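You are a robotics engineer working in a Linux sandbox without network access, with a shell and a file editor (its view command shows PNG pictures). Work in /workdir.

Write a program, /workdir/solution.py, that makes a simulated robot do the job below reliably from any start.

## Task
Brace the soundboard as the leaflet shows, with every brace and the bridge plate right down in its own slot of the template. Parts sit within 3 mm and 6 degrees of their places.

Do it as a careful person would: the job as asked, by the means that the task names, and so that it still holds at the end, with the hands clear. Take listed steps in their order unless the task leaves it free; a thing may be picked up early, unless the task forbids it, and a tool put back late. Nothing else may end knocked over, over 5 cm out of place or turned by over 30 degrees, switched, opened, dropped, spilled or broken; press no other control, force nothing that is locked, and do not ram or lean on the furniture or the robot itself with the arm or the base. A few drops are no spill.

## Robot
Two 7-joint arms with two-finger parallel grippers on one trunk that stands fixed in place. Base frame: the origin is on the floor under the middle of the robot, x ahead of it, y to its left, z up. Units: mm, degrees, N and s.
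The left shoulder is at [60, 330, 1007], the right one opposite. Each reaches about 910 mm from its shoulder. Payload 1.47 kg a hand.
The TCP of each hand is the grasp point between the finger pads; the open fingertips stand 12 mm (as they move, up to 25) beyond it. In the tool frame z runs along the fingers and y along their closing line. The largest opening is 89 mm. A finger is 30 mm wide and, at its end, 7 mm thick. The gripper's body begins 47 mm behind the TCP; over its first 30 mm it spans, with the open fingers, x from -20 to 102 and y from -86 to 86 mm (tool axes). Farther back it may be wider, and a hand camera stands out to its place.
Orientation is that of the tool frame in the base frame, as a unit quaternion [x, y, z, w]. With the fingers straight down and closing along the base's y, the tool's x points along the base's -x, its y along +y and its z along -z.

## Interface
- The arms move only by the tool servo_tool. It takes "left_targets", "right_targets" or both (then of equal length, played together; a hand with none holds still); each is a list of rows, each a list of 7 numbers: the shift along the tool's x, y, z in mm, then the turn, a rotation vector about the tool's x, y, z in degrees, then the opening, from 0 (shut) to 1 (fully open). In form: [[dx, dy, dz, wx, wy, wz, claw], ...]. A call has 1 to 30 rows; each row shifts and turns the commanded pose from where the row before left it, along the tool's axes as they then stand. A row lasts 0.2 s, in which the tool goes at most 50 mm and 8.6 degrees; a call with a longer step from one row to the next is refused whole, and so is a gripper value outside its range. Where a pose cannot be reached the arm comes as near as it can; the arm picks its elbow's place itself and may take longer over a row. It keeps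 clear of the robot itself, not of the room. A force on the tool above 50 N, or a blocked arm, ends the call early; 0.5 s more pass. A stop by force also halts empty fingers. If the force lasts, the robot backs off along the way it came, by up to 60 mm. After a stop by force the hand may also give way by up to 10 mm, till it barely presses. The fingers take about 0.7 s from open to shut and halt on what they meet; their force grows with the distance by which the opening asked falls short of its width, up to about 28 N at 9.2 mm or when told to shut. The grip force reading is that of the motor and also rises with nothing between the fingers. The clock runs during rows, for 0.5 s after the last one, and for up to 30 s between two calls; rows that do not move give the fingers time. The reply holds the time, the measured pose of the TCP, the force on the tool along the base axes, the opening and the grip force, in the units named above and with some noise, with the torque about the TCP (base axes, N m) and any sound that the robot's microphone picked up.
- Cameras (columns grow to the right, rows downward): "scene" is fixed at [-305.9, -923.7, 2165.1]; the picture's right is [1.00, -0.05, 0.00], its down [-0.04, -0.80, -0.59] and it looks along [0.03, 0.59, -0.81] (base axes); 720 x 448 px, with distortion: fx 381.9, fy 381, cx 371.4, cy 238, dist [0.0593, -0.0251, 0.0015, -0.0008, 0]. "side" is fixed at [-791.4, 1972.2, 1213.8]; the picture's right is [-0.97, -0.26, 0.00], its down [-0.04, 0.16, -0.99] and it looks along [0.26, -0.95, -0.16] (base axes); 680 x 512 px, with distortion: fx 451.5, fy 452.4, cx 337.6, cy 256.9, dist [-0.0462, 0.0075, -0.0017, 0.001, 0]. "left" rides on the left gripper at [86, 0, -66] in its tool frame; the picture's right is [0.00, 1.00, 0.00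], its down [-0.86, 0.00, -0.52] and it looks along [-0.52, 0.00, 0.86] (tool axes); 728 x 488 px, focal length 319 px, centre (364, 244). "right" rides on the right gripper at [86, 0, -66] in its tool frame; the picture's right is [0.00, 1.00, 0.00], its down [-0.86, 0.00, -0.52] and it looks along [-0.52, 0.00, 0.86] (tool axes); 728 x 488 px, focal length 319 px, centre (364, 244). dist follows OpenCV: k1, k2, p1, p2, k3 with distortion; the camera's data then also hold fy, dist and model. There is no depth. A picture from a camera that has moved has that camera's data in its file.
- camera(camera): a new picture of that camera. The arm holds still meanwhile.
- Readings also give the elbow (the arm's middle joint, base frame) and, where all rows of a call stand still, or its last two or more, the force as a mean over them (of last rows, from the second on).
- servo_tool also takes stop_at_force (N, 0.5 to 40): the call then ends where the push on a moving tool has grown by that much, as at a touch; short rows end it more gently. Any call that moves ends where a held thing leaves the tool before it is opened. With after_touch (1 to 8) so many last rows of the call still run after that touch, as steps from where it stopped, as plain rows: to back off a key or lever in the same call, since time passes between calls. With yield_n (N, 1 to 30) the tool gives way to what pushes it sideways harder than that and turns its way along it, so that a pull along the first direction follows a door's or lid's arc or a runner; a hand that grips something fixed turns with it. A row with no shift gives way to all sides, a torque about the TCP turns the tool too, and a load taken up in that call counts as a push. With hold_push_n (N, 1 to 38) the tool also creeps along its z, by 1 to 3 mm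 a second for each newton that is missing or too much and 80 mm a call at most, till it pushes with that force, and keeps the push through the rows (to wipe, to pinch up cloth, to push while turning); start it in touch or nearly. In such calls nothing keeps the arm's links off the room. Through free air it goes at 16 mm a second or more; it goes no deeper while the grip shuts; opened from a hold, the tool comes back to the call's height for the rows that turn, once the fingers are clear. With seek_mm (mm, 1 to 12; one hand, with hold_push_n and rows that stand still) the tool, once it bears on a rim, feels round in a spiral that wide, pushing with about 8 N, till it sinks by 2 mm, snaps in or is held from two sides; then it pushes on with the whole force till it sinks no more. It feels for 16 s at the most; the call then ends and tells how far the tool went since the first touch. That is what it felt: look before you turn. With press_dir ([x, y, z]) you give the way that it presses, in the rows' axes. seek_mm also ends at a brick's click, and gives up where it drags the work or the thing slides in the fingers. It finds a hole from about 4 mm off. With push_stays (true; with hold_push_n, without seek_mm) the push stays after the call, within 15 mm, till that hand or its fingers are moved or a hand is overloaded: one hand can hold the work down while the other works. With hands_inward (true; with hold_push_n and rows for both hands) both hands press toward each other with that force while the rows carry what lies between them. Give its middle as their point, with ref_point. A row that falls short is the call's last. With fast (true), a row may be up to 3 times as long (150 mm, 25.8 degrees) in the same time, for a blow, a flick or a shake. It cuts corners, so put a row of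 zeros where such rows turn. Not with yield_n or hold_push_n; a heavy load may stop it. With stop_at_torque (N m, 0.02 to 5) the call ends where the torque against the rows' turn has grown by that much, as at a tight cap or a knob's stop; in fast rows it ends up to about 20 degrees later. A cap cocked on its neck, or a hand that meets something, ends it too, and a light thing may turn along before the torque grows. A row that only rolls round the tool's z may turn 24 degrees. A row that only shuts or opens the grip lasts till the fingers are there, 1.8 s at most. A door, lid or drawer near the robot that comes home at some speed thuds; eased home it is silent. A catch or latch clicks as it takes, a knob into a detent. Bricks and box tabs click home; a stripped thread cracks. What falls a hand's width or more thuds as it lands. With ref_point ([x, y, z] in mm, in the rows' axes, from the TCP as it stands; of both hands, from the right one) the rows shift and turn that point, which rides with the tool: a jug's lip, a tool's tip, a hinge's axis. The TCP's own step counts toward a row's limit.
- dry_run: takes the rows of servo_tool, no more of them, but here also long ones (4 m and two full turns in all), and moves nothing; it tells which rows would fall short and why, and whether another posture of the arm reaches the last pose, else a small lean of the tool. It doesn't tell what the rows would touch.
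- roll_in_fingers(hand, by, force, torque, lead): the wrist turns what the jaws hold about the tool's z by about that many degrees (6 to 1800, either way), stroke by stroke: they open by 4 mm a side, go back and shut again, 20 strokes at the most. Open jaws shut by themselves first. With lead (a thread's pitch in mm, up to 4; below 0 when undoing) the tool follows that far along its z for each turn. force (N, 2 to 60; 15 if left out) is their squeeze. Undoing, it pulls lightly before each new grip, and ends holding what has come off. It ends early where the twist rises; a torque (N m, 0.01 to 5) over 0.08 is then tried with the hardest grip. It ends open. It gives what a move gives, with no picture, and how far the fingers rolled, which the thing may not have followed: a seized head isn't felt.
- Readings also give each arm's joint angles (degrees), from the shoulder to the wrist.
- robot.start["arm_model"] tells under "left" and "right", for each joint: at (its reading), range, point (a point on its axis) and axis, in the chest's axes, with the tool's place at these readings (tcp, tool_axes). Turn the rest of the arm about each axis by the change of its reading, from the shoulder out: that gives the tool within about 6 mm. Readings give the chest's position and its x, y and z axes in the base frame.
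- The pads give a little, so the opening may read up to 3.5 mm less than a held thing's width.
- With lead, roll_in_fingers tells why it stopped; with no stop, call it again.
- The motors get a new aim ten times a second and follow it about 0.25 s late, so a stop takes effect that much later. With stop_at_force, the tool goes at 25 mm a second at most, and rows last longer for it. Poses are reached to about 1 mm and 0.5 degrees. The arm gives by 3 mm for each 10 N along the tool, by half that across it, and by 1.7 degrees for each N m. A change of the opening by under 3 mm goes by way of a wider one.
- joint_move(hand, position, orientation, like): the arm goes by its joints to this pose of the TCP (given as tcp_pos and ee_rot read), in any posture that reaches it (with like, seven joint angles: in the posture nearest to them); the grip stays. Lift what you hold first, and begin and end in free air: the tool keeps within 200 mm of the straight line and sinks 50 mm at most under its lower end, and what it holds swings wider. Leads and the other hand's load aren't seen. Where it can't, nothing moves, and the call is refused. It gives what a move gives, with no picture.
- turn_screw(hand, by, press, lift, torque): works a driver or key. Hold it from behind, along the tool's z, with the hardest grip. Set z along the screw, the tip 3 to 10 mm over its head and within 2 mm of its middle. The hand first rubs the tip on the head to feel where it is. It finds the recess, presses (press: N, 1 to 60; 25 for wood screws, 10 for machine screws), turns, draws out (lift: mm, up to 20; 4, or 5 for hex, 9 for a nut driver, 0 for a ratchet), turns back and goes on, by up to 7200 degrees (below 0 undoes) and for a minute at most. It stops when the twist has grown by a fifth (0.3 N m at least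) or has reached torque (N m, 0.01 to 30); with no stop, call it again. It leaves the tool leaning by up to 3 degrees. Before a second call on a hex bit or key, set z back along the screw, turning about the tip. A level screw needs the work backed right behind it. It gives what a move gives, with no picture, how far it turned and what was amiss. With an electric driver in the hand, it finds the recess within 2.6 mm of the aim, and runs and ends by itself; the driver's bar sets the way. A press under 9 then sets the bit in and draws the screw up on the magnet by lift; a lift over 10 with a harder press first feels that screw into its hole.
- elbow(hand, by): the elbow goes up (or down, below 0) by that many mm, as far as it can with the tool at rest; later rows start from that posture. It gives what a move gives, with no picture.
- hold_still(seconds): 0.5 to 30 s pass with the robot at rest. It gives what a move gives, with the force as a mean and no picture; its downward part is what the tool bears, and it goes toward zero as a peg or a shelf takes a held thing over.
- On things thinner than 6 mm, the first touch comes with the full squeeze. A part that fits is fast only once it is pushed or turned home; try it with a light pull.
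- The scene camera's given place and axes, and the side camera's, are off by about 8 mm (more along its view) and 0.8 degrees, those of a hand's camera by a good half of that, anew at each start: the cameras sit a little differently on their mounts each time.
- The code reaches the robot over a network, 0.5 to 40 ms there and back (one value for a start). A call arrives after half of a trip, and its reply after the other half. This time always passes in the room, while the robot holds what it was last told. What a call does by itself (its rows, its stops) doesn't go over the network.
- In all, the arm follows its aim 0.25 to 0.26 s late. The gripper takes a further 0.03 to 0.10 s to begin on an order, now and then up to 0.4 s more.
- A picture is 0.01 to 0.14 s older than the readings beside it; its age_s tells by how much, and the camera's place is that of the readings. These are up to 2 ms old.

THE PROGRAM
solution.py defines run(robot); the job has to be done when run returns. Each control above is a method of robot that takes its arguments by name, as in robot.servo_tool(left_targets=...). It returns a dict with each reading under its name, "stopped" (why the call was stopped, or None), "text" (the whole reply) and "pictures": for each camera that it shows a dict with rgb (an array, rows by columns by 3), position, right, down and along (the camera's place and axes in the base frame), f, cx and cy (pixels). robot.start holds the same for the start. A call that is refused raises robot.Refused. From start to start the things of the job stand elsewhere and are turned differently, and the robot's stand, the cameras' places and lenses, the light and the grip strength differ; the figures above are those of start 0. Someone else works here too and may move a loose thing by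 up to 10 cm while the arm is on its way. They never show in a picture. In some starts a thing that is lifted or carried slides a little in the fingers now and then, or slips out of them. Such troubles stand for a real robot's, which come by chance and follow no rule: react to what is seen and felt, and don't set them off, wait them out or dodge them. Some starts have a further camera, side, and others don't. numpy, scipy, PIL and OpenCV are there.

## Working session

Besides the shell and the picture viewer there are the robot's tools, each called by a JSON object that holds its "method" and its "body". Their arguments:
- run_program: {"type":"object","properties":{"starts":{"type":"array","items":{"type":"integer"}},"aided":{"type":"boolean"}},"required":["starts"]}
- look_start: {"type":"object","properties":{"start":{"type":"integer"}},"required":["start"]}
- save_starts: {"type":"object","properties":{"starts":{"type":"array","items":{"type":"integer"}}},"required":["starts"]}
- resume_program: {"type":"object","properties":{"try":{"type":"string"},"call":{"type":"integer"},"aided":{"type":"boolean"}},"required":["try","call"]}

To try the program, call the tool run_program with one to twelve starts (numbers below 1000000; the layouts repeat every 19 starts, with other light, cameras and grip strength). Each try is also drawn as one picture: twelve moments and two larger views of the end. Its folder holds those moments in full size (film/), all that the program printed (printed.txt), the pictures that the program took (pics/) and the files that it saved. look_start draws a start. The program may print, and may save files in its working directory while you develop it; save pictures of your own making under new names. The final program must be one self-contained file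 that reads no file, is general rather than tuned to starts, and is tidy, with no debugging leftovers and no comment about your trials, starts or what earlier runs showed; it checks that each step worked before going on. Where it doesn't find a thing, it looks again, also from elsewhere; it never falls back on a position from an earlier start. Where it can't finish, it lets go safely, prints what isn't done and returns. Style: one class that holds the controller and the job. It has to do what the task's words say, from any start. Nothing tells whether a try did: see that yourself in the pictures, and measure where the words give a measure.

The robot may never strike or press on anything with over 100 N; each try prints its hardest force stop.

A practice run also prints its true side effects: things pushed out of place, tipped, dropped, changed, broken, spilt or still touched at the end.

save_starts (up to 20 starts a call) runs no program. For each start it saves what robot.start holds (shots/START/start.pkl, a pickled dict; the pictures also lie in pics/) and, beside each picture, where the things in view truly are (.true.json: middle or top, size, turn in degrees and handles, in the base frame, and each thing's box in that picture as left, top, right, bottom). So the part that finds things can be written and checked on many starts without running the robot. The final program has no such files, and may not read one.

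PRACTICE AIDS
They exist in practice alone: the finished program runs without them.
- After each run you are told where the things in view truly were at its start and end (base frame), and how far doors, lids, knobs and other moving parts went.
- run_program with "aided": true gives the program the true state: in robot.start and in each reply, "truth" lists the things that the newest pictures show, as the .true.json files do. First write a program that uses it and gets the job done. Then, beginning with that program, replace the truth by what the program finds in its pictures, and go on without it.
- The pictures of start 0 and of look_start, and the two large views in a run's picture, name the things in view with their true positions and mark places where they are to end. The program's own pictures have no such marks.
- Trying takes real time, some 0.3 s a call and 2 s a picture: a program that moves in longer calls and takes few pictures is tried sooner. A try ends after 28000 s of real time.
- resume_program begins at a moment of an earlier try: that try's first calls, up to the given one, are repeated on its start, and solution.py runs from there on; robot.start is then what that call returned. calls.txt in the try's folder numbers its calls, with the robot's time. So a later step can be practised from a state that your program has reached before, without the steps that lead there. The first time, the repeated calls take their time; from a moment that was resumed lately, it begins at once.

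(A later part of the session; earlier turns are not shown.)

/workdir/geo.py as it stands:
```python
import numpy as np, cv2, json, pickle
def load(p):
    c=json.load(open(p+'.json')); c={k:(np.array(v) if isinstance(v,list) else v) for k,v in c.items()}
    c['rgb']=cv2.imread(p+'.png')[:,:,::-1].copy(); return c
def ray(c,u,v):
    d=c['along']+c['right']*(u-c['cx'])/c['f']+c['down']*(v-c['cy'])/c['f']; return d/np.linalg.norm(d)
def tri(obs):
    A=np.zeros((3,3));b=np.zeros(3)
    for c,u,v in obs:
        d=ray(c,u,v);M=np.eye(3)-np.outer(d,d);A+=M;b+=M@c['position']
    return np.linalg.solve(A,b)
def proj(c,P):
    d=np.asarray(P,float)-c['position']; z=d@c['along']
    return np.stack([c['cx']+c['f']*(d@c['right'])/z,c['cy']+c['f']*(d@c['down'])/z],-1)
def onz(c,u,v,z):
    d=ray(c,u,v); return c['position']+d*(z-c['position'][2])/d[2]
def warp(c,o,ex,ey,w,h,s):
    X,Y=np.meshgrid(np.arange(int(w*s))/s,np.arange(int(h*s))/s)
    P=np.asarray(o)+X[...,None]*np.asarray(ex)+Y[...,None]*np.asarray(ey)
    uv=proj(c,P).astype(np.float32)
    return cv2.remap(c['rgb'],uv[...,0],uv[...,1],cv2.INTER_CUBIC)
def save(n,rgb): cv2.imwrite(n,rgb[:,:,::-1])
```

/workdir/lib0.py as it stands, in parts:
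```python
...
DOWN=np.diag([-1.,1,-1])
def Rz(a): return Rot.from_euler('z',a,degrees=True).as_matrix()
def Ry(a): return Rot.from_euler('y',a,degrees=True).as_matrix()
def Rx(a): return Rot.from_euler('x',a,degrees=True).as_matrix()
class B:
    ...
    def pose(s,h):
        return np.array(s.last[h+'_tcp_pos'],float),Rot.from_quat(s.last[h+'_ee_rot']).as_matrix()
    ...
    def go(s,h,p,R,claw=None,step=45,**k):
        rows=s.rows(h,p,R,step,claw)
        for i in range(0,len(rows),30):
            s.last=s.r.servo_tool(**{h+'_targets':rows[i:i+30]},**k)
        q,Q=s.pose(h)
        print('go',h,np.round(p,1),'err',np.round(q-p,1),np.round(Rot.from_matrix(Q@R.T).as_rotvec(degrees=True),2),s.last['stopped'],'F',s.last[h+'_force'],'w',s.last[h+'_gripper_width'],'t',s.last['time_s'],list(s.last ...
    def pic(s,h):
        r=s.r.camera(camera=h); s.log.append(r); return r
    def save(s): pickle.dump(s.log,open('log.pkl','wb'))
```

View /workdir/v/a.png

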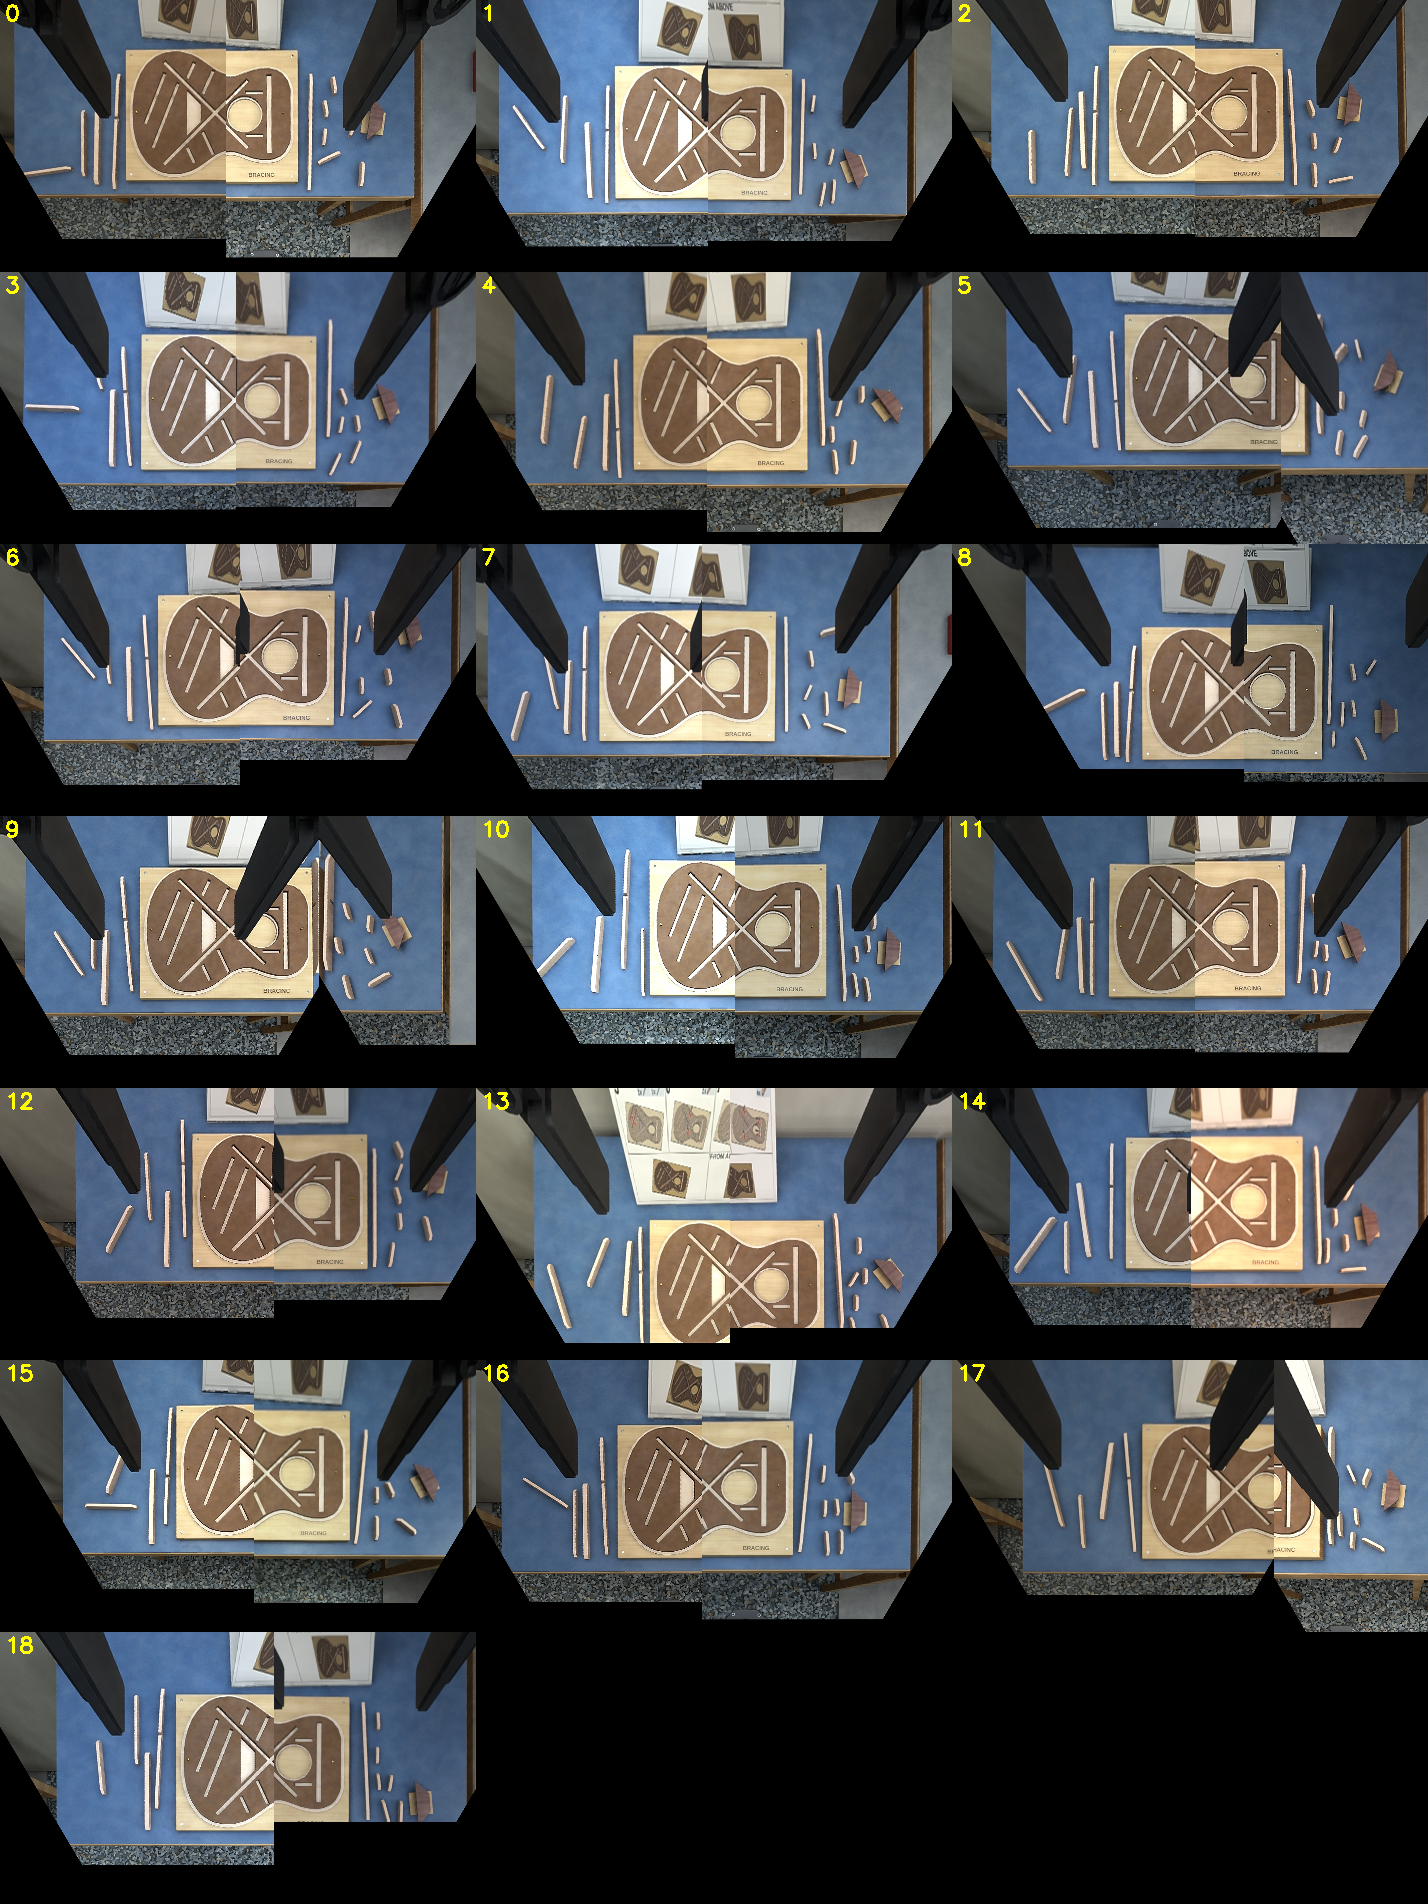

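```bash
cd /workdir; python3 - <<'EOF'
s=open('lib0.py').read()
s=s.replace("""r=s.r.camera(camera=h); s.log.append(r); return r""","""r=s.r.camera(camera=h); c=r['pictures'][h]; p,R=s.pose(h)
        print('  pic',len(s.log),h,'cam in tool',np.round(R.T@(c['position']-p),2),np.round(R.T@c['along'],4),'age',c['age_s'],'q',s.last[h+'_joint angles'])
        s.log.append(dict(h=h,cam=c,read={k:v for k,v in s.last.items() if k not in('pictures',)},truth=r.get('truth'))); return r
    def look(s,h,p,R,claw=None):
        s.go(h,p,R,claw); s.last=s.r.hold_still(seconds=0.5); return s.pic(h)""")
open('lib0.py','w').write(s)
EOF
cat lib0.py > solution.py; cat >> solution.py <<'EOF'
def run(robot):
    b=B(robot)
    b.go('right',[350,-450,1050],DOWN)
    r=robot.dry_run(left_targets=[[-500,-300,250,0,0,0,1]]); print(r)
    r=robot.dry_run(left_targets=[[-200,0,250,0,0,0,1],[0,0,0,0,0,90,1]]); print(r)
    r=robot.dry_run(left_targets=[[-200,0,250,0,0,0,1],[0,0,0,0,0,-90,1],[0,0,0,0,0,-90,1],[0,0,0,0,0,-90,1]]); print(r)
    L='left'
    b.look(L,[600,80,1000],DOWN)
    b.look(L,[600,80,900],DOWN)
    b.look(L,[600,180,850],DOWN)
    b.look(L,[680,180,850],DOWN)
    b.look(L,[660,40,850],DOWN)
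    b.look(L,[560,0,850],DOWN)
    b.look(L,[620,80,900],Rz(60)@DOWN)
    b.look(L,[620,120,900],Rz(90)@DOWN)
    b.look(L,[620,50,850],Rz(90)@DOWN)
    b.look(L,[620,200,850],Rz(90)@DOWN)
    b.look(L,[620,80,900],Rz(135)@DOWN)
    b.look(L,[620,80,900],Rz(180)@DOWN)
    b.look(L,[620,80,900],Rz(225)@DOWN)
    b.look(L,[620,80,900],Rz(270)@DOWN)
    b.look(L,[620,150,850],Rz(270)@DOWN)
    b.look(L,[620,20,850],Rz(270)@DOWN)
    b.look(L,[680,420,830],Rz(270)@DOWN)
    b.look(L,[520,420,830],Rz(270)@DOWN)
    b.go(L,[620,300,900],Rz(180)@DOWN)
    b.look(L,[680,350,820],Rz(90)@DOWN)
    b.look(L,[520,350,820],Rz(90)@DOWN)
    b.look(L,[620,120,900],Rz(90)@Ry(25)@DOWN)
    b.look(L,[620,80,900],Rx(25)@DOWN)
    b.look(L,[620,80,900],Rx(-25)@DOWN)
    b.look(L,[620,80,900],Ry(-15)@DOWN)
    for d in ([0,0,0],[0,0,0],[0.3,0,0],[0.3,0,0],[0.3,0,0],[-0.3,0,0],[-0.3,0,0],[0,1,0],[0,-1,0],[0,0,1],[0,0,-1]):
        b.last=robot.servo_tool(left_targets=[d+[0,0,0,1]]); print(d,b.last['left_tcp_pos'],b.last['left_ee_rot'],b.last['time_s'])
    b.go(L,[350,450,1050],DOWN)
    R='right'
    b.look(R,[600,0,1000],DOWN)
    b.look(R,[600,0,900],DOWN)
    b.look(R,[620,-50,850],DOWN)
    b.look(R,[600,0,900],Rz(-90)@DOWN)
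    b.look(R,[620,-220,830],Rz(-90)@DOWN)
    b.look(R,[720,-220,830],Rz(-90)@DOWN)
    b.look(R,[500,-220,830],Rz(-90)@DOWN)
    b.look(R,[660,-420,830],Rz(-90)@DOWN)
    b.look(R,[500,-360,820],Rz(-90)@DOWN)
    b.look(R,[600,0,900],Rz(-180)@DOWN)
    b.look(R,[600,0,900],Rz(-260)@DOWN)
    b.look(R,[620,-280,830],Rz(-260)@DOWN)
    b.go(R,[600,-200,900],Rz(-130)@DOWN)
    b.look(R,[600,0,900],Rx(25)@DOWN)
    b.look(R,[600,0,900],Ry(15)@DOWN)
    b.look(R,[690,-415,830],DOWN)
    b.look(R,[660,-300,830],DOWN,claw=0.3)
    b.look(R,[660,-300,830],DOWN,claw=0.1)
    b.look(R,[660,-300,830],DOWN,claw=0.5)
    b.save()
EOF
```

```text
(no output)
```

{"method": "run_program", "body": {"starts": [0], "aided": true}}

```text
start 0: the program ran to its end; ended at 150 s after 144 calls; force stops 0; side effects: none; picture: runs/003_start0/film.png
truly, at the start (base frame, mm): notched brace middle [626.0, 371.0, 748.0], turned -2.0 degrees; bridging brace middle [628.0, -217.0, 748.0], turned -1.0 degrees; wide brace middle [578.0, 431.0, 748.0], turned -1.0 degrees; long tone bar middle [590.0, 474.0, 748.0], turned 0.0 degrees; short tone bar middle [503.0, 595.0, 748.0], turned -82.0 degrees; finger brace middle [550.0, -277.0, 748.0], turned -64.0 degrees; stub brace middle [614.0, -262.0, 748.0], turned -6.0 degrees; stub brace middle [700.0, -265.0, 748.0], turned 10.0 degrees; finger brace middle [499.0, -376.0, 748.0], turned -3.0 degrees; stub brace middle [643.0, -349.0, 748.0], turned -16.0 degrees; stub brace middle [772.0, -291.0, 748.0], turned 10.0 degrees; bridge plate middle [661.0, -415.0, 755.0], turned -98.0 degrees
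truly, at the end (base frame, mm): notched brace middle [626.0, 371.0, 748.0], turned -2.0 degrees; bridging brace middle [628.0, -217.0, 748.0], turned -1.0 degrees; wide brace middle [578.0, 431.0, 748.0], turned -1.0 degrees; long tone bar middle [590.0, 474.0, 748.0], turned 0.0 degrees; short tone bar middle [503.0, 595.0, 748.0], turned -82.0 degrees; finger brace middle [550.0, -277.0, 748.0], turned -64.0 degrees; stub brace middle [614.0, -262.0, 748.0], turned -6.0 degrees; stub brace middle [700.0, -265.0, 748.0], turned 10.0 degrees; finger brace middle [499.0, -376.0, 748.0], turned -3.0 degrees; stub brace middle [643.0, -349.0, 748.0], turned -16.0 degrees; stub brace middle [772.0, -291.0, 748.0], turned 10.0 degrees; bridge plate middle [661.0, -415.0, 755.0], turned -98.0 degrees; plate rest middle [661.0, -415.0, 747.0], turned -98.0 degrees
.2, 0.8] w 89.0 t 114.8 []
  pic 32 right cam in tool [ 87.06  -0.4  -66.52] [-0.5182  0.      0.8552] age 0.023 q [68.9, 31.0, -74.7, 131.1, 42.4, 48.5, -124.6]
go right [600   0 900] err [ 1.  -1.8 -0.5] [-0.34 -0.   -0.  ] None F [0.4, 0.7, -0.1] w 89.0 t 119.7 []
  pic 33 right cam in tool [ 85.9   -0.7  -66.71] [-5.175e-01  6.000e-04  8.557e-01] age 0.035 q [72.4, 59.1, -72.1, 74.9, 55.0, 83.1, 4.7]
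go right [600   0 900] err [-0.2  0.4 -0.7] [-0.07 -0.09 -0.51] None F [0.4, 0.0, 0.0] w 89.0 t 123.4 []
  pic 34 right cam in tool [ 8.559e+01  4.000e-02 -6.636e+01] [-5.177e-01  5.000e-04  8.554e-01] age 0.048 q [74.1, 64.3, -79.5, 74.6, 62.4, 87.5, 82.8]
go right [ 620 -280  830] err [ 1.   0.7 -1.4] [0.48 0.04 0.55] None F [0.2, 0.8, -0.4] w 89.0 t 126.3 []
  pic 35 right cam in tool [ 85.56   0.27 -66.85] [-5.185e-01  5.000e-04  8.550e-01] age 0.045 q [62.0, 64.4, -79.6, 99.8, 66.2, 76.7, 47.1]
go right [ 600 -200  900] err [0.4 0.3 0.5] [ 0.2  -0.16 -0.2 ] None F [0.5, -0.2, -0.6] w 89.0 t 131.4 []
go right [600   0 900] err [-0.5  0.6  0.3] [-0.4  0.   0. ] None F [-0.6, -0.1, 0.3] w 89.0 t 135.3 []
  pic 36 right cam in tool [ 86.65   0.77 -66.55] [-0.5151 -0.0017  0.8571] age 0.035 q [31.0, 28.3, -7.2, 94.6, 33.8, 51.3, -174.9]
go right [600   0 900] err [-0.5  0.1  0.2] [ 0.14 -0.3   0.21] None F [-0.4, 0.0, 0.5] w 89.0 t 138.0 []
  pic 37 right cam in tool [ 86.85   0.52 -66.71] [-0.5172 -0.001   0.8559] age 0.037 q [33.7, 51.8, -10.7, 50.1, 14.9, 92.1, -155.5]
go right [ 690 -415  830] err [0.1 1.7 1.3] [-0.23  0.    0.11] None F [0.5, -0.2, 0.9] w 89.0 t 142.3 []
  pic 38 right cam in tool [ 86.8    0.81 -66.7 ] [-5.161e-01  5.000e-04  8.565e-01] age 0.033 q [-27.5, 43.7, 27.8, 81.6, -22.1, 60.1, -175.3]
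go right [ 660 -300  830] err [ 0.1 -2.8 -0.5] [ 0.    0.   -0.34] None F [-0.5, -0.1, -0.4] w 26.7 t 145.2 []
  pic 39 right cam in tool [ 86.61   0.78 -66.6 ] [-5.163e-01  4.000e-04  8.564e-01] age 0.019 q [-21.7, 37.5, 30.3, 93.1, -21.9, 55.4, -163.7]
go right [ 660 -300  830] err [ 0.4  0.9 -0.5] [0.   0.   0.23] None F [0.8, 1.1, 0.3] w 9.2 t 147.0 []
  pic 40 right cam in tool [ 87.2    0.95 -66.8 ] [-5.163e-01 -2.000e-04  8.564e-01] age 0.033 q [-21.5, 37.6, 30.4, 93.0, -22.0, 55.5, -163.8]
go right [ 660 -300  830] err [-0.8  0.7  0.6] [0.   0.   0.23] None F [-0.4, 0.5, -0.8] w 44.5 t 149.2 []
  pic 41 right cam in tool [ 87.2    0.85 -66.6 ] [-5.166e-01 -4.000e-04  8.563e-01] age 0.05 q [-21.7, 37.4, 30.5, 93.3, -21.9, 55.4, -163.9]
```

```bash
cd /workdir; cut -c1-700 runs/003_start0/printed.txt | head -90
```

```text
go right [ 350 -450 1050] err [ 0.3  1.  -0.8] [0.23 0.   0.  ] None F [-0.1, 0.3, 0.6] w 89.0 t 2.2 []
{'stopped': None, 'text': 'left hand would fall short: row 1 (row 1: the arm is stretched; short by 293.0 mm and 0.0 degrees; no clear posture reaches the last pose from here)', 'left hand would fall short': 'row 1 (row 1: the arm is stretched; short by 293.0 mm and 0.0 degrees; no clear posture reaches the last pose from here)', 'truth': [{'name': 'notched brace', 'centre': [626.0, 371.0, 748.0], 'size': [356.0, 9.0, 17.0], 'yaw': -2.0, 'tilt': 0, 'foot_top_z': [740.0, 757.0]}, {'name': 'bridging brace', 'centre': [628.0, -217.0, 748.0], 'size': [356.0, 9.0, 17.0], 'yaw': -1.0, 'tilt': 0, 'foot_top_z': [740.0, 757.0]}, {'name': 'wide brace', 'centre': [578.0, 431.0, 748.0], 'size': [230.0, 
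{'stopped': None, 'text': 'left hand would fall short: row 2 (row 2: joint 7 at its end (1 is at the shoulder); short by 0.0 mm and 41.0 degrees; another posture of the arm reaches the last pose)', 'left hand would fall short': 'row 2 (row 2: joint 7 at its end (1 is at the shoulder); short by 0.0 mm and 41.0 degrees; another posture of the arm reaches the last pose)', 'truth': [{'name': 'notched brace', 'centre': [626.0, 371.0, 748.0], 'size': [356.0, 9.0, 17.0], 'yaw': -2.0, 'tilt': 0, 'foot_top_z': [740.0, 757.0]}, {'name': 'bridging brace', 'centre': [628.0, -217.0, 748.0], 'size': [356.0, 9.0, 17.0], 'yaw': -1.0, 'tilt': 0, 'foot_top_z': [740.0, 757.0]}, {'name': 'wide brace', 'centre':
{'stopped': None, 'text': 'every row is in reach', 'every row is in reach': '', 'truth': [{'name': 'notched brace', 'centre': [626.0, 371.0, 748.0], 'size': [356.0, 9.0, 17.0], 'yaw': -2.0, 'tilt': 0, 'foot_top_z': [740.0, 757.0]}, {'name': 'bridging brace', 'centre': [628.0, -217.0, 748.0], 'size': [356.0, 9.0, 17.0], 'yaw': -1.0, 'tilt': 0, 'foot_top_z': [740.0, 757.0]}, {'name': 'wide brace', 'centre': [578.0, 431.0, 748.0], 'size': [230.0, 13.0, 16.0], 'yaw': -1.0, 'tilt': 0, 'foot_top_z': [740.0, 756.0]}, {'name': 'long tone bar', 'centre': [590.0, 474.0, 748.0], 'size': [205.0, 8.0, 16.0], 'yaw': 0.0, 'tilt': 0, 'foot_top_z': [740.0, 756.0]}, {'name': 'short tone bar', 'centre': [503.0
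go left [ 600   80 1000] err [0.8 0.5 1.4] [0. 0. 0.] None F [-0.2, 0.6, 0.2] w 88.9 t 4.5 []
  pic 0 left cam in tool [ 86.1   0.5 -67.4] [-5.165e-01  3.000e-04  8.563e-01] age 0.021 q [35.5, 24.9, -14.3, 79.1, 6.1, 76.8, -158.9]
go left [600  80 900] err [ 0.  -1.6 -0.8] [0. 0. 0.] None F [-0.7, 0.4, 0.0] w 88.9 t 7.4 []
  pic 1 left cam in tool [ 86.2   0.4 -67.5] [-5.167e-01  1.000e-04  8.561e-01] age 0.044 q [37.0, 28.3, -14.9, 91.0, 8.0, 61.7, -160.0]
go left [600 180 850] err [-0.2 -1.5 -0.1] [-0.11  0.11 -0.11] None F [-0.8, -0.4, 0.1] w 88.9 t 9.5 []
  pic 2 left cam in tool [ 86.2   0.4 -67.3] [-5.164e-01  1.000e-04  8.564e-01] age 0.027 q [29.2, 25.5, -15.4, 104.0, 8.4, 51.6, -170.0]
go left [680 180 850] err [-0.4  0.4 -1. ] [0. 0. 0.] None F [0.2, -0.3, -0.5] w 88.9 t 12.2 []
  pic 3 left cam in tool [ 86.1   0.5 -67.4] [-5.166e-01  2.000e-04  8.562e-01] age 0.029 q [24.8, 40.3, -15.5, 80.6, 11.4, 60.6, -172.8]
go left [660  40 850] err [-1.2  1.2 -0.3] [0. 0. 0.] None F [0.7, 0.1, -0.2] w 88.9 t 14.7 []
  pic 4 left cam in tool [ 86.1   0.5 -67.7] [-0.5162  0.      0.8564] age 0.04 q [34.3, 46.4, -13.5, 69.6, 10.7, 65.1, -159.6]
go left [560   0 850] err [ 0.6 -0.1 -0.3] [0. 0. 0.] None F [1.1, 0.3, -0.6] w 88.9 t 17.6 []
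  pic 5 left cam in tool [ 86.1   0.6 -67.6] [-5.165e-01  3.000e-04  8.563e-01] age 0.043 q [43.2, 32.2, -12.0, 93.1, 7.8, 55.5, -151.4]
go left [620  80 900] err [-0.9 -0.5  0. ] [-0.1  -0.06  0.  ] None F [0.2, 0.8, 1.0] w 88.9 t 21.5 []
  pic 6 left cam in tool [ 85.59  -0.19 -67.61] [-0.5159  0.0012  0.8567] age 0.027 q [44.0, 33.5, -26.2, 85.4, 15.8, 64.7, -105.2]
go left [620 120 900] err [0.6 0.2 0. ] [ 0.16 -0.    0.  ] None F [-0.3, -0.5, -0.4] w 88.9 t 24.1 []
  pic 7 left cam in tool [ 85.81  -0.2  -67.44] [-5.160e-01  1.000e-04  8.567e-01] age 0.032 q [45.3, 31.7, -31.4, 89.7, 17.7, 63.7, -80.3]
go left [620  50 850] err [-0.5  0.2  1. ] [ 0.24 -0.08  0.  ] None F [-0.2, -0.5, 1.0] w 88.9 t 26.0 []
  pic 8 left cam in tool [ 86.21   0.   -67.74] [-5.158e-01  3.000e-04  8.567e-01] age 0.047 q [48.1, 40.2, -29.1, 84.4, 21.0, 60.8, -75.5]
go left [620 200 850] err [ 0.1 -1.1 -1.1] [ 0.    0.   -0.08] None F [0.2, 0.2, 1.3] w 88.9 t 28.4 []
  pic 9 left cam in tool [ 86.19  -0.32 -67.56] [-5.181e-01  4.000e-04  8.552e-01] age 0.041 q [41.3, 31.6, -33.2, 99.8, 20.7, 54.8, -90.2]
go left [620  80 900] err [ 1.4 -0.3  1.5] [-0.12  0.3   0.08] None F [-1.2, -0.1, 0.1] w 88.9 t 31.9 []
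  pic 10 left cam in tool [ 86.26  -0.38 -67.79] [-0.5172  0.001   0.8558] age 0.024 q [52.7, 37.6, -39.5, 83.9, 25.0, 67.7, -35.5]
go left [620  80 900] err [-0.1  0.2 -0.5] [-0.11 -0.34 -0.23] None F [-0.1, 0.9, 0.8] w 88.9 t 34.8 []
  pic 11 left cam in tool [ 87.2   -0.49 -67.18] [-0.5185  0.0019  0.8551] age 0.05 q [58.4, 40.3, -47.6, 84.6, 30.9, 68.5, 6.0]
go left [620  80 900] err [ 0.  -0.5 -0.1] [ 0.26 -0.02  0.65] None F [-0.8, -0.7, 0.5] w 88.9 t 37.6 []
  pic 12 left cam in tool [ 86.85  -0.24 -67.51] [-5.172e-01 -1.000e-04  8.559e-01] age 0.045 q [62.6, 44.4, -55.3, 83.4, 36.9, 71.7, 48.8]
go left [620  80 900] err [-0.6 -0.7  0.6] [-0.08  0.08  0.08] None F [0.0, 0.3, 0.2] w 88.9 t 41.1 []
  pic 13 left cam in tool [ 86.9    0.23 -67.52] [-5.180e-01 -7.000e-04  8.553e-01] age 0.028 q [65.8, 48.4, -62.3, 83.0, 43.5, 74.8, 90.2]
go left [620 150 850] err [ 0.6  0.5 -0.4] [-0.16  0.16  0.08] None F [0.2, 1.4, -0.4] w 88.9 t 43.2 []
  pic 14 left cam in tool [ 87.1    0.33 -67.12] [-5.182e-01 -5.000e-04  8.552e-01] age 0.027 q [63.3, 47.8, -60.8, 93.7, 45.1, 66.3, 81.1]
go left [620  20 850] err [-0.4  0.1 -1.4] [ 0.08 -0.08 -0.16] None F [0.1, 0.1, -0.2] w 88.9 t 45.3 []
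  pic 15 left cam in tool [ 86.7    0.55 -67.3 ] [-5.166e-01 -4.000e-04  8.563e-01] age 0.02 q [64.9, 54.8, -56.4, 77.5, 45.8, 71.6, 95.7]
go left [680 420 830] err [-1.3  1.5  2.6] [ 0.    0.   -0.16] None F [-0.1, 0.5, 0.2] w 88.9 t 49.0 []
  pic 16 left cam in tool [ 87.09   0.45 -67.35] [-5.190e-01 -6.000e-04  8.547e-01] age 0.036 q [30.1, 54.1, -56.9, 82.9, 46.8, 68.5, 56.6]
go left [520 420 830] err [ 1.2 -1.9 -1.2] [-0.08  0.24  0.32] None F [0.4, -0.2, 0.2] w 88.9 t 52.1 []
  pic 17 left cam in tool [ 86.8    0.5  -67.62] [-0.5173 -0.0017  0.8558] age 0.04 q [57.9, 36.1, -73.4, 124.3, 44.5, 53.7, 48.0]
go left [620 300 900] err [-1.   1.6  0.9] [ 0.34 -0.    0.  ] None F [-0.3, -0.1, 0.6] w 88.9 t 56.8 []
go left [680 350 820] err [ 0.1 -1.5 -0.5] [-0.32  0.   -0.16] None F [-0.7, -0.3, -0.2] w 88.9 t 59.7 []
  pic 18 left cam in tool [ 85.68  -0.3  -67.62] [-5.169e-01  6.000e-04  8.561e-01] age 0.017 q [20.2, 41.9, -28.9, 87.3, 23.1, 56.8, -105.3]
go left [520 350 820] err [ 0.4  0.  -0.8] [-0.41 -0.24  0.  ] None F [-0.4, 0.9, 0.7] w 88.9 t 62.1 []
  pic 19 left cam in tool [ 86.01  -0.2  -67.87] [-0.516   0.0013  0.8566] age 0.045 q [36.2, 14.7, -38.9, 129.4, 14.1, 39.9, -102.7]
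go left [620 120 900] err [0.3 0.3 1.7] [0.09 0.25 0.03] None F [0.7, 0.9, -0.2] w 88.9 t 64.8 []
  pic 20 left cam in tool [ 86.54  -0.46 -67.57] [-5.165e-01  8.000e-04  8.563e-01] age 0.017 q [32.5, 26.4, -23.7, 98.1, 41.4, 59.6, -100.8]
go left [620  80 900] err [-1.1  0.6  1.2] [-0.4  -0.25  0.06] None F [-0.5, -0.5, 0.5] w 88.9 t 69.0 []
  pic 21 left cam in tool [ 86.26   0.99 -67.05] [-5.153e-01  5.000e-04  8.570e-01] age 0.042 q [43.9, 44.2, -19.5, 67.2, -8.2, 82.2, -149.6]
go left [620  80 900] err [-0.5 -1.  -0.7] [ 0.29 -0.05 -0.22] None F [-0.5, -0.9, -0.2] w 88.9 t 72.7 []
  pic 22 left cam in tool [ 8.636e+01 -2.000e-02 -6.766e+01] [-5.171e-01  4.000e-04  8.560e-01] age 0.025 q [2.8, 27.1, 17.0, 97.6, 20.7, 50.5, -175.1]
go left [620  80 900] err [ 0.4  1.  -0.1] [-0.14  0.07  0.21] None F [-0.5, -0.8, -0.3] w 88.9 t 75.0 []
  pic 23 left cam in tool [ 85.78   0.36 -67.59] [-5.159e-01  3.000e-04  8.567e-01] age 0.029 q [21.7, 22.2, 4.4, 103.5, -12.1, 41.5, -145.9]
[0, 0, 0] [621.1, 81.4, 900.1] [-0.002, 0.992, -0.001, 0.13] 77.5
[0, 0, 0] [620.4, 81.1, 900.1] [-0.002, 0.992, -0.001, 0.13] 78.2
[0.3, 0, 0] [620.5, 81.2, 900.2] [-0.002, 0.992, -0.001, 0.13] 78.9
[0.3, 0, 0] [619.4, 81.0, 900.0] [-0.002, 0.992, -0.001, 0.13] 79.6
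[0.3, 0, 0] [619.6, 81.0, 900.2] [-0.002, 0.992, -0.001, 0.13] 80.3
[-0.3, 0, 0] [619.6, 81.0, 900.1] [-0.002, 0.992, -0.001, 0.13] 81.0
[-0.3, 0, 0] [619.6, 81.0, 900.1] [-0.002, 0.992, -0.001, 0.13] 81.8
[0, 1, 0] [619.6, 82.2, 899.7] [-0.002, 0.992, -0.001, 0.13] 82.5
[0, -1, 0] [620.5, 81.0, 900.1] [-0.002, 0.992, -0.001, 0.13] 83.2
[0, 0, 1] [620.8, 81.1, 899.2] [-0.002, 0.992, -0.001, 0.13] 83.9
[0, 0, -1] [619.7, 81.0, 900.1] [-0.002, 0.992, -0.001, 0.13] 84.6
go left [ 350  450 1050] err [-1.1 -0.1 -0.4] [-0.11 -0.11 -0.11] None F [0.3, 0.2, -0.2] w 88.9 t 87.3 []
go right [ 600    0 1000] err [-1.1 -2.3  2.8] [0. 0. 0.] None F [0.5, 0.0, 0.8] w 89.0 t 91.0 []
  pic 24 right cam in tool [ 87.    0.9 -66.5] [-5.166e-01  2.000e-04  8.562e-01] age 0.02 q [57.1, 39.8, -44.0, 64.2, 26.5, 85.4, -161.7]
go right [600   0 900] err [-0.3  0.9 -2.7] [0. 0. 0.] None F [-0.4, -0.1, 0.2] w 89.0 t 93.8 []
  pic 25 right cam in tool [ 86.6   0.8 -66.9] [-5.165e-01  4.000e-04  8.562e-01] age 0.046 q [61.3, 43.8, -44.5, 77.4, 30.9, 71.1, -165.1]
go right [620 -50 850] err [-0.2  0.2  0.4] [0. 0. 0.] None F [0.1, -0.3, 0.2] w 89.0 t 95.9 []
  pic 26 right cam in tool [ 86.6   0.6 -66.6] [-5.166e-01  4.000e-04  8.563e-01] age 0.022 q [56.9, 45.0, -42.6, 83.2, 32.1, 64.3, -171.3]
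go right [600   0 900] err [ 1.3  0.  -0.7] [ 0.08  0.08 -0.  ] None F [1.0, -1.1, 0.8] w 89.0 t 99.9 []
  pic 27 right cam in tool [ 86.99  -0.37 -66.68] [-5.170e-01  5.000e-04  8.561e-01] age 0.047 q [67.5, 50.1, -57.8, 76.0, 42.1, 76.1, -80.5]
go right [ 620 -220  830] err [0.  0.5 0.5] [0.08 0.08 0.08] None F [0.3, 0.2, 1.3] w 89.0 t 103.3 []
  pic 28 right cam in tool [ 87.1   -0.57 -66.68] [-5.172e-01  1.000e-04  8.559e-01] age 0.042 q [58.8, 46.2, -59.9, 99.6, 45.2, 61.9, -106.8]
go right [ 720 -220  830] err [-1.3 -0.5  0.7] [-0.16 -0.   -0.  ] None F [-0.4, -0.1, -0.1] w 89.0 t 106.2 []
  pic 29 right cam in tool [ 87.11  -0.4  -66.95] [-5.158e-01  6.000e-04  8.568e-01] age 0.022 q [38.9, 60.2, -53.0, 67.2, 46.3, 73.1, -101.3]
go right [ 500 -220  830] err [ 1.1  1.8 -0.4] [-0.16 -0.   -0.  ] None F [0.5, -0.3, -0.7] w 89.0 t 109.5 []
  pic 30 right cam in tool [ 87.11  -0.5  -66.85] [-5.158e-01  3.000e-04  8.568e-01] age 0.026 q [86.0, 32.4, -74.9, 128.0, 41.7, 51.0, -105.7]
go right [ 660 -420  830] err [-0.8 -2.2 -0.6] [-0.    0.16 -0.  ] None F [-0.1, -0.2, -0.2] w 89.0 t 112.4 []
  pic 31 right cam in tool [ 87.21  -0.4  -67.05] [-5.158e-01  3.000e-04  8.567e-01] age 0.039 q [32.8, 50.9, -57.1, 89.5, 45.8, 65.4, -124.6]
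go right [ 500 -360  820] err [-0.4 -0.2 -1.6] [ 0.65 -0.32 -0.16] None F [0.0, -1.2, 0.8] w 89.0 t 114.8 []
  pic 32 right cam in tool [ 87.06  -0.4  -66.52] [-0.5182  0.      0.8552] age 0.023 q [68.9, 31.0, -74.7, 131.1, 42.4, 48.5, -124.6]
go right [600   0 900] err [ 1.  -1.8 -0.5] [-0.34 -0.   -0.  ] None F [0.4, 0.7, -0.1] w 89.0 t 119.7 []
  pic 33 right cam in tool [ 85.9   -0.7  -66.71] [-5.175e-01  6.000e-04  8.557e-01] age 0.035 q [72.4, 59.1, -72.1, 74.9, 55.0, 83.1, 4.7]
go right [600   0 900] err [-0.2  0.4 -0.7] [-0.07 -0.09 -0.51] None F [0.4, 0.0, 0.0] w 89.0 t 123.4 []
  pic 34 right cam in tool [ 8.559e+01  4.000e-02 -6.636e+01] [-5.177e-01  5.000e-04  8.554e-01] age 0.048 q [74.1, 64.3, -79.5, 74.6, 62.4, 87.5, 82.8]
go right [ 620 -280  830] err [ 1.   0.7 -1.4] [0.48 0.04 0.55] None F [0.2, 0.8, -0.4] w 89.0 t 126.3 []
  pic 35 right cam in tool [ 85.56   0.27 -66.85] [-5.185e-01  5.000e-04  8.550e-01] age 0.045 q [62.0, 64.4, -79.6, 99.8, 66.2, 76.7, 47.1]
go right [ 600 -200  900] err [0.4 0.3 0.5] [ 0.2  -0.16 -0.2 ] None F [0.5, -0.2, -0.6] w 89.0 t 131.4 []
```

```bash
cd /workdir; cat > mont.py <<'EOF'
import pickle,sys,cv2,numpy as np
def mont(ims,cols=2,sc=1.0,labels=None):
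    ims=[np.ascontiguousarray(cv2.resize(i,None,fx=sc,fy=sc,interpolation=cv2.INTER_AREA if sc<1 else cv2.INTER_CUBIC)) for i in ims]
    H=max(i.shape[0] for i in ims);W=max(i.shape[1] for i in ims)
    ims=[np.pad(i,((0,H-i.shape[0]),(0,W-i.shape[1]),(0,0))) for i in ims]
    if labels is not None:
        for i,l in zip(ims,labels): cv2.putText(i,str(l),(5,18),0,.55,(255,255,0),2)
    while len(ims)%cols: ims.append(ims[0]*0)
    return np.vstack([np.hstack(ims[i:i+cols]) for i in range(0,len(ims),cols)])
EOF
python3 -c "
from mont import *
from geo import *
L=pickle.load(open('runs/003_start0/log.pkl','rb'))
k=[16,18,28,35,38,40]
save('v/a.png',mont([L[i]['cam']['rgb'] for i in k],labels=k))
print(L[0]['read']['text'])
"
```

```text
time_s: 5.5
left_tcp_pos: [600.7, 80.5, 1001.3]
left_ee_rot: [0.0, 1.0, 0.0, 0.0]
left_force: [0.2, 0.2, -0.3]
left_mean force: [-0.01, 0.02, 0.2]
left_ft_torque: [-0.01, -0.02, -0.01]
left_gripper_width: 88.9
left_grasp_force: 0.1
left_joint angles: [35.5, 24.9, -14.3, 79.1, 6.1, 76.8, -158.9]
left_elbow: [205.5, 242.0, 1250.1]
right_tcp_pos: [350.1, -449.3, 1049.3]
right_ee_rot: [0.0, 1.0, 0.0, 0.0]
right_force: [0.3, -0.2, 0.6]
right_mean force: [-0.27, -0.11, -0.19]
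right_ft_torque: [0.02, 0.02, -0.03]
right_gripper_width: 89.0
right_grasp_force: 0.2
right_joint angles: [46.4, -53.9, -43.8, 130.3, -34.1, 93.6, -165.6]
right_elbow: [-61.8, -510.3, 1208.8]
chest position: [0.1, 0.0, 1007.1]
chest axes: [[1.0, 0.0, 0.0], [0.0, 1.0, 0.0], [0.0, 0.0, 1.0]]
```

View /workdir/v/a.png

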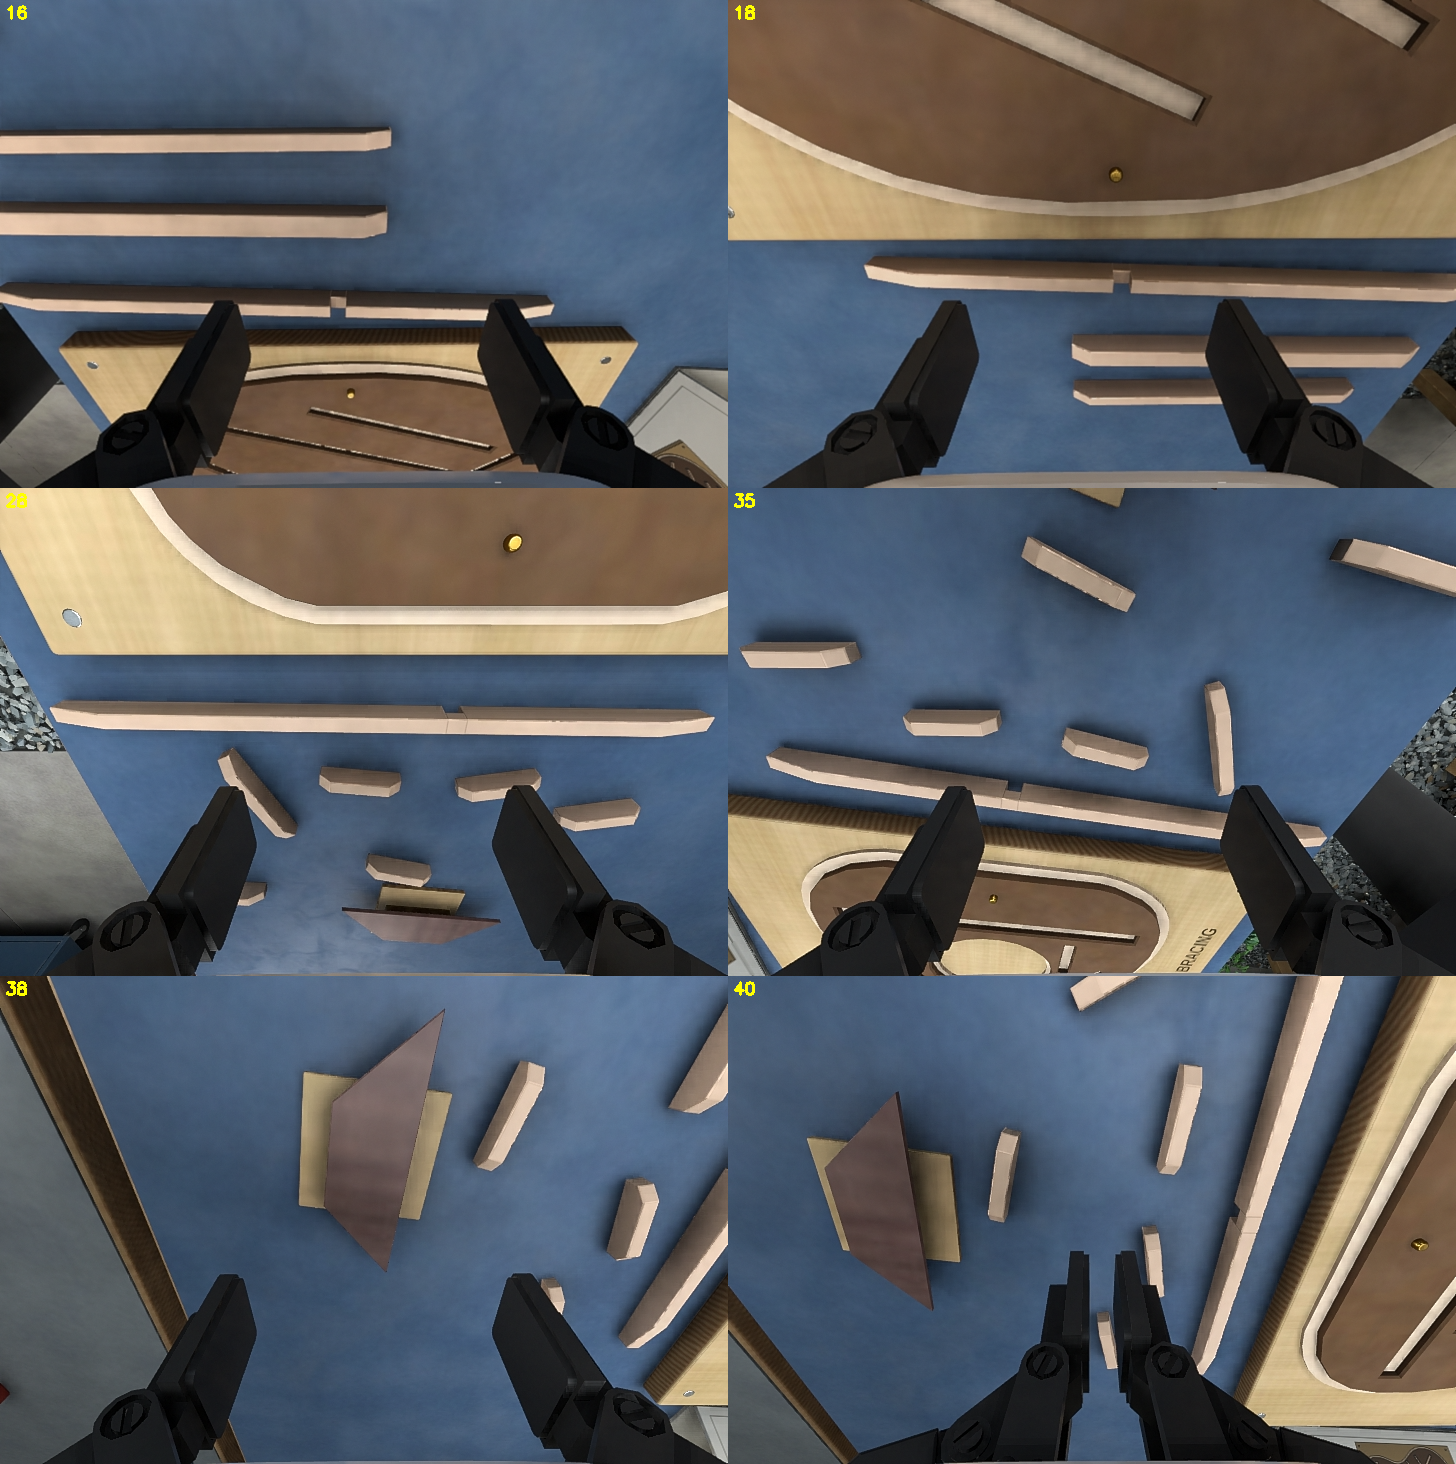

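```bash
cd /workdir; python3 -c "
from mont import *
from geo import *
L=pickle.load(open('runs/003_start0/log.pkl','rb'))
g=lambda i,x,y,w=180,h=120:np.clip(255*(L[i]['cam']['rgb'][y:y+h,x:x+w]/255.)**.7,0,255).astype(np.uint8)
save('v/a.png',mont([g(18,340,20),g(18,548,0),g(28,330,350),g(18,310,230),g(28,300,190),g(35,160,200)],sc=4))
"
```

```text
(no output)
```

View /workdir/v/a.png

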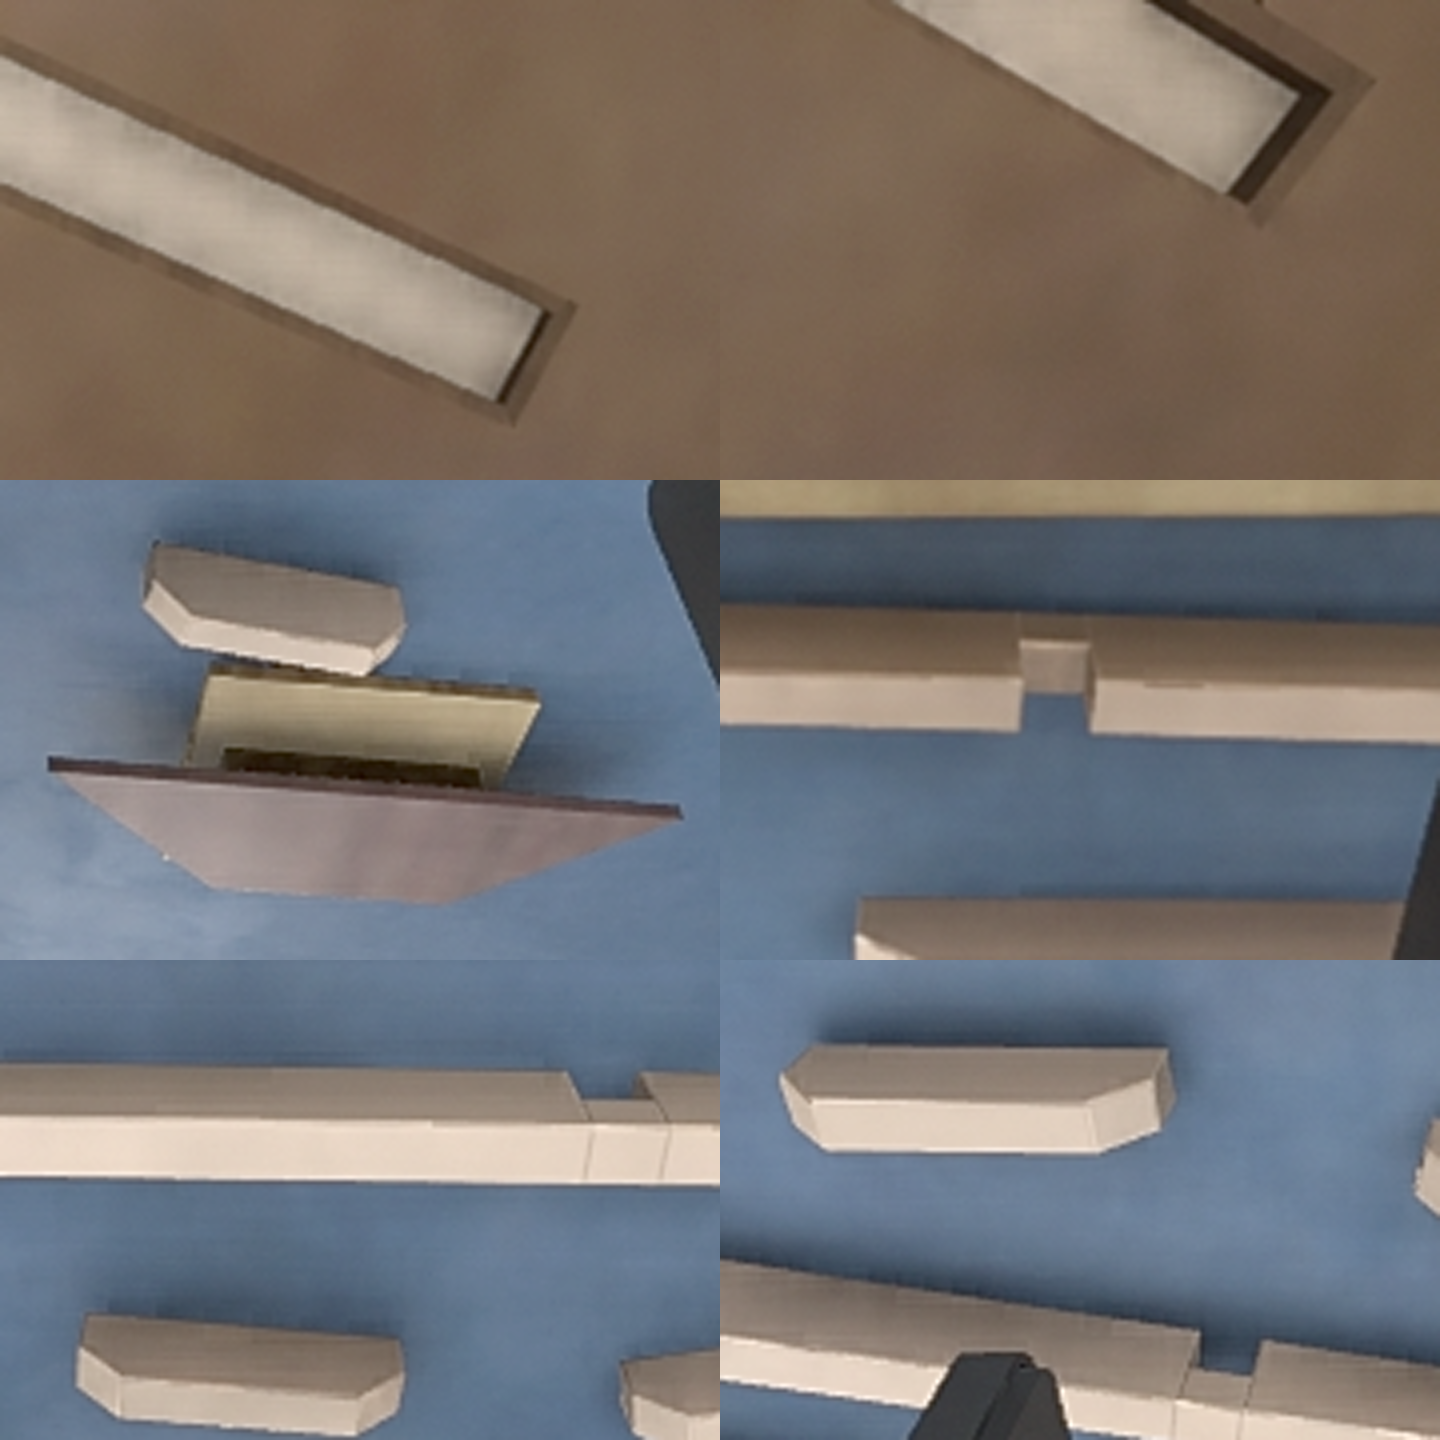

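```bash
cd /workdir; python3 -c "
from mont import *
from geo import *
L=pickle.load(open('runs/003_start0/log.pkl','rb'))
im=warp(L[0]['cam'],[860,380,762],[0,-1,0],[-1,0,0],600,440,2.4).copy()
for k in range(0,601,50):
    cv2.line(im,(int(k*2.4),0),(int(k*2.4),10),(255,0,0),1); cv2.putText(im,str(380-k),(int(k*2.4)+2,22),0,.4,(255,0,0),1)
for k in range(0,441,50):
    cv2.line(im,(0,int(k*2.4)),(10,int(k*2.4)),(255,0,0),1); cv2.putText(im,str(860-k),(12,int(k*2.4)+4),0,.4,(255,0,0),1)
save('v/a.png',im)
"
```

```text
(no output)
```

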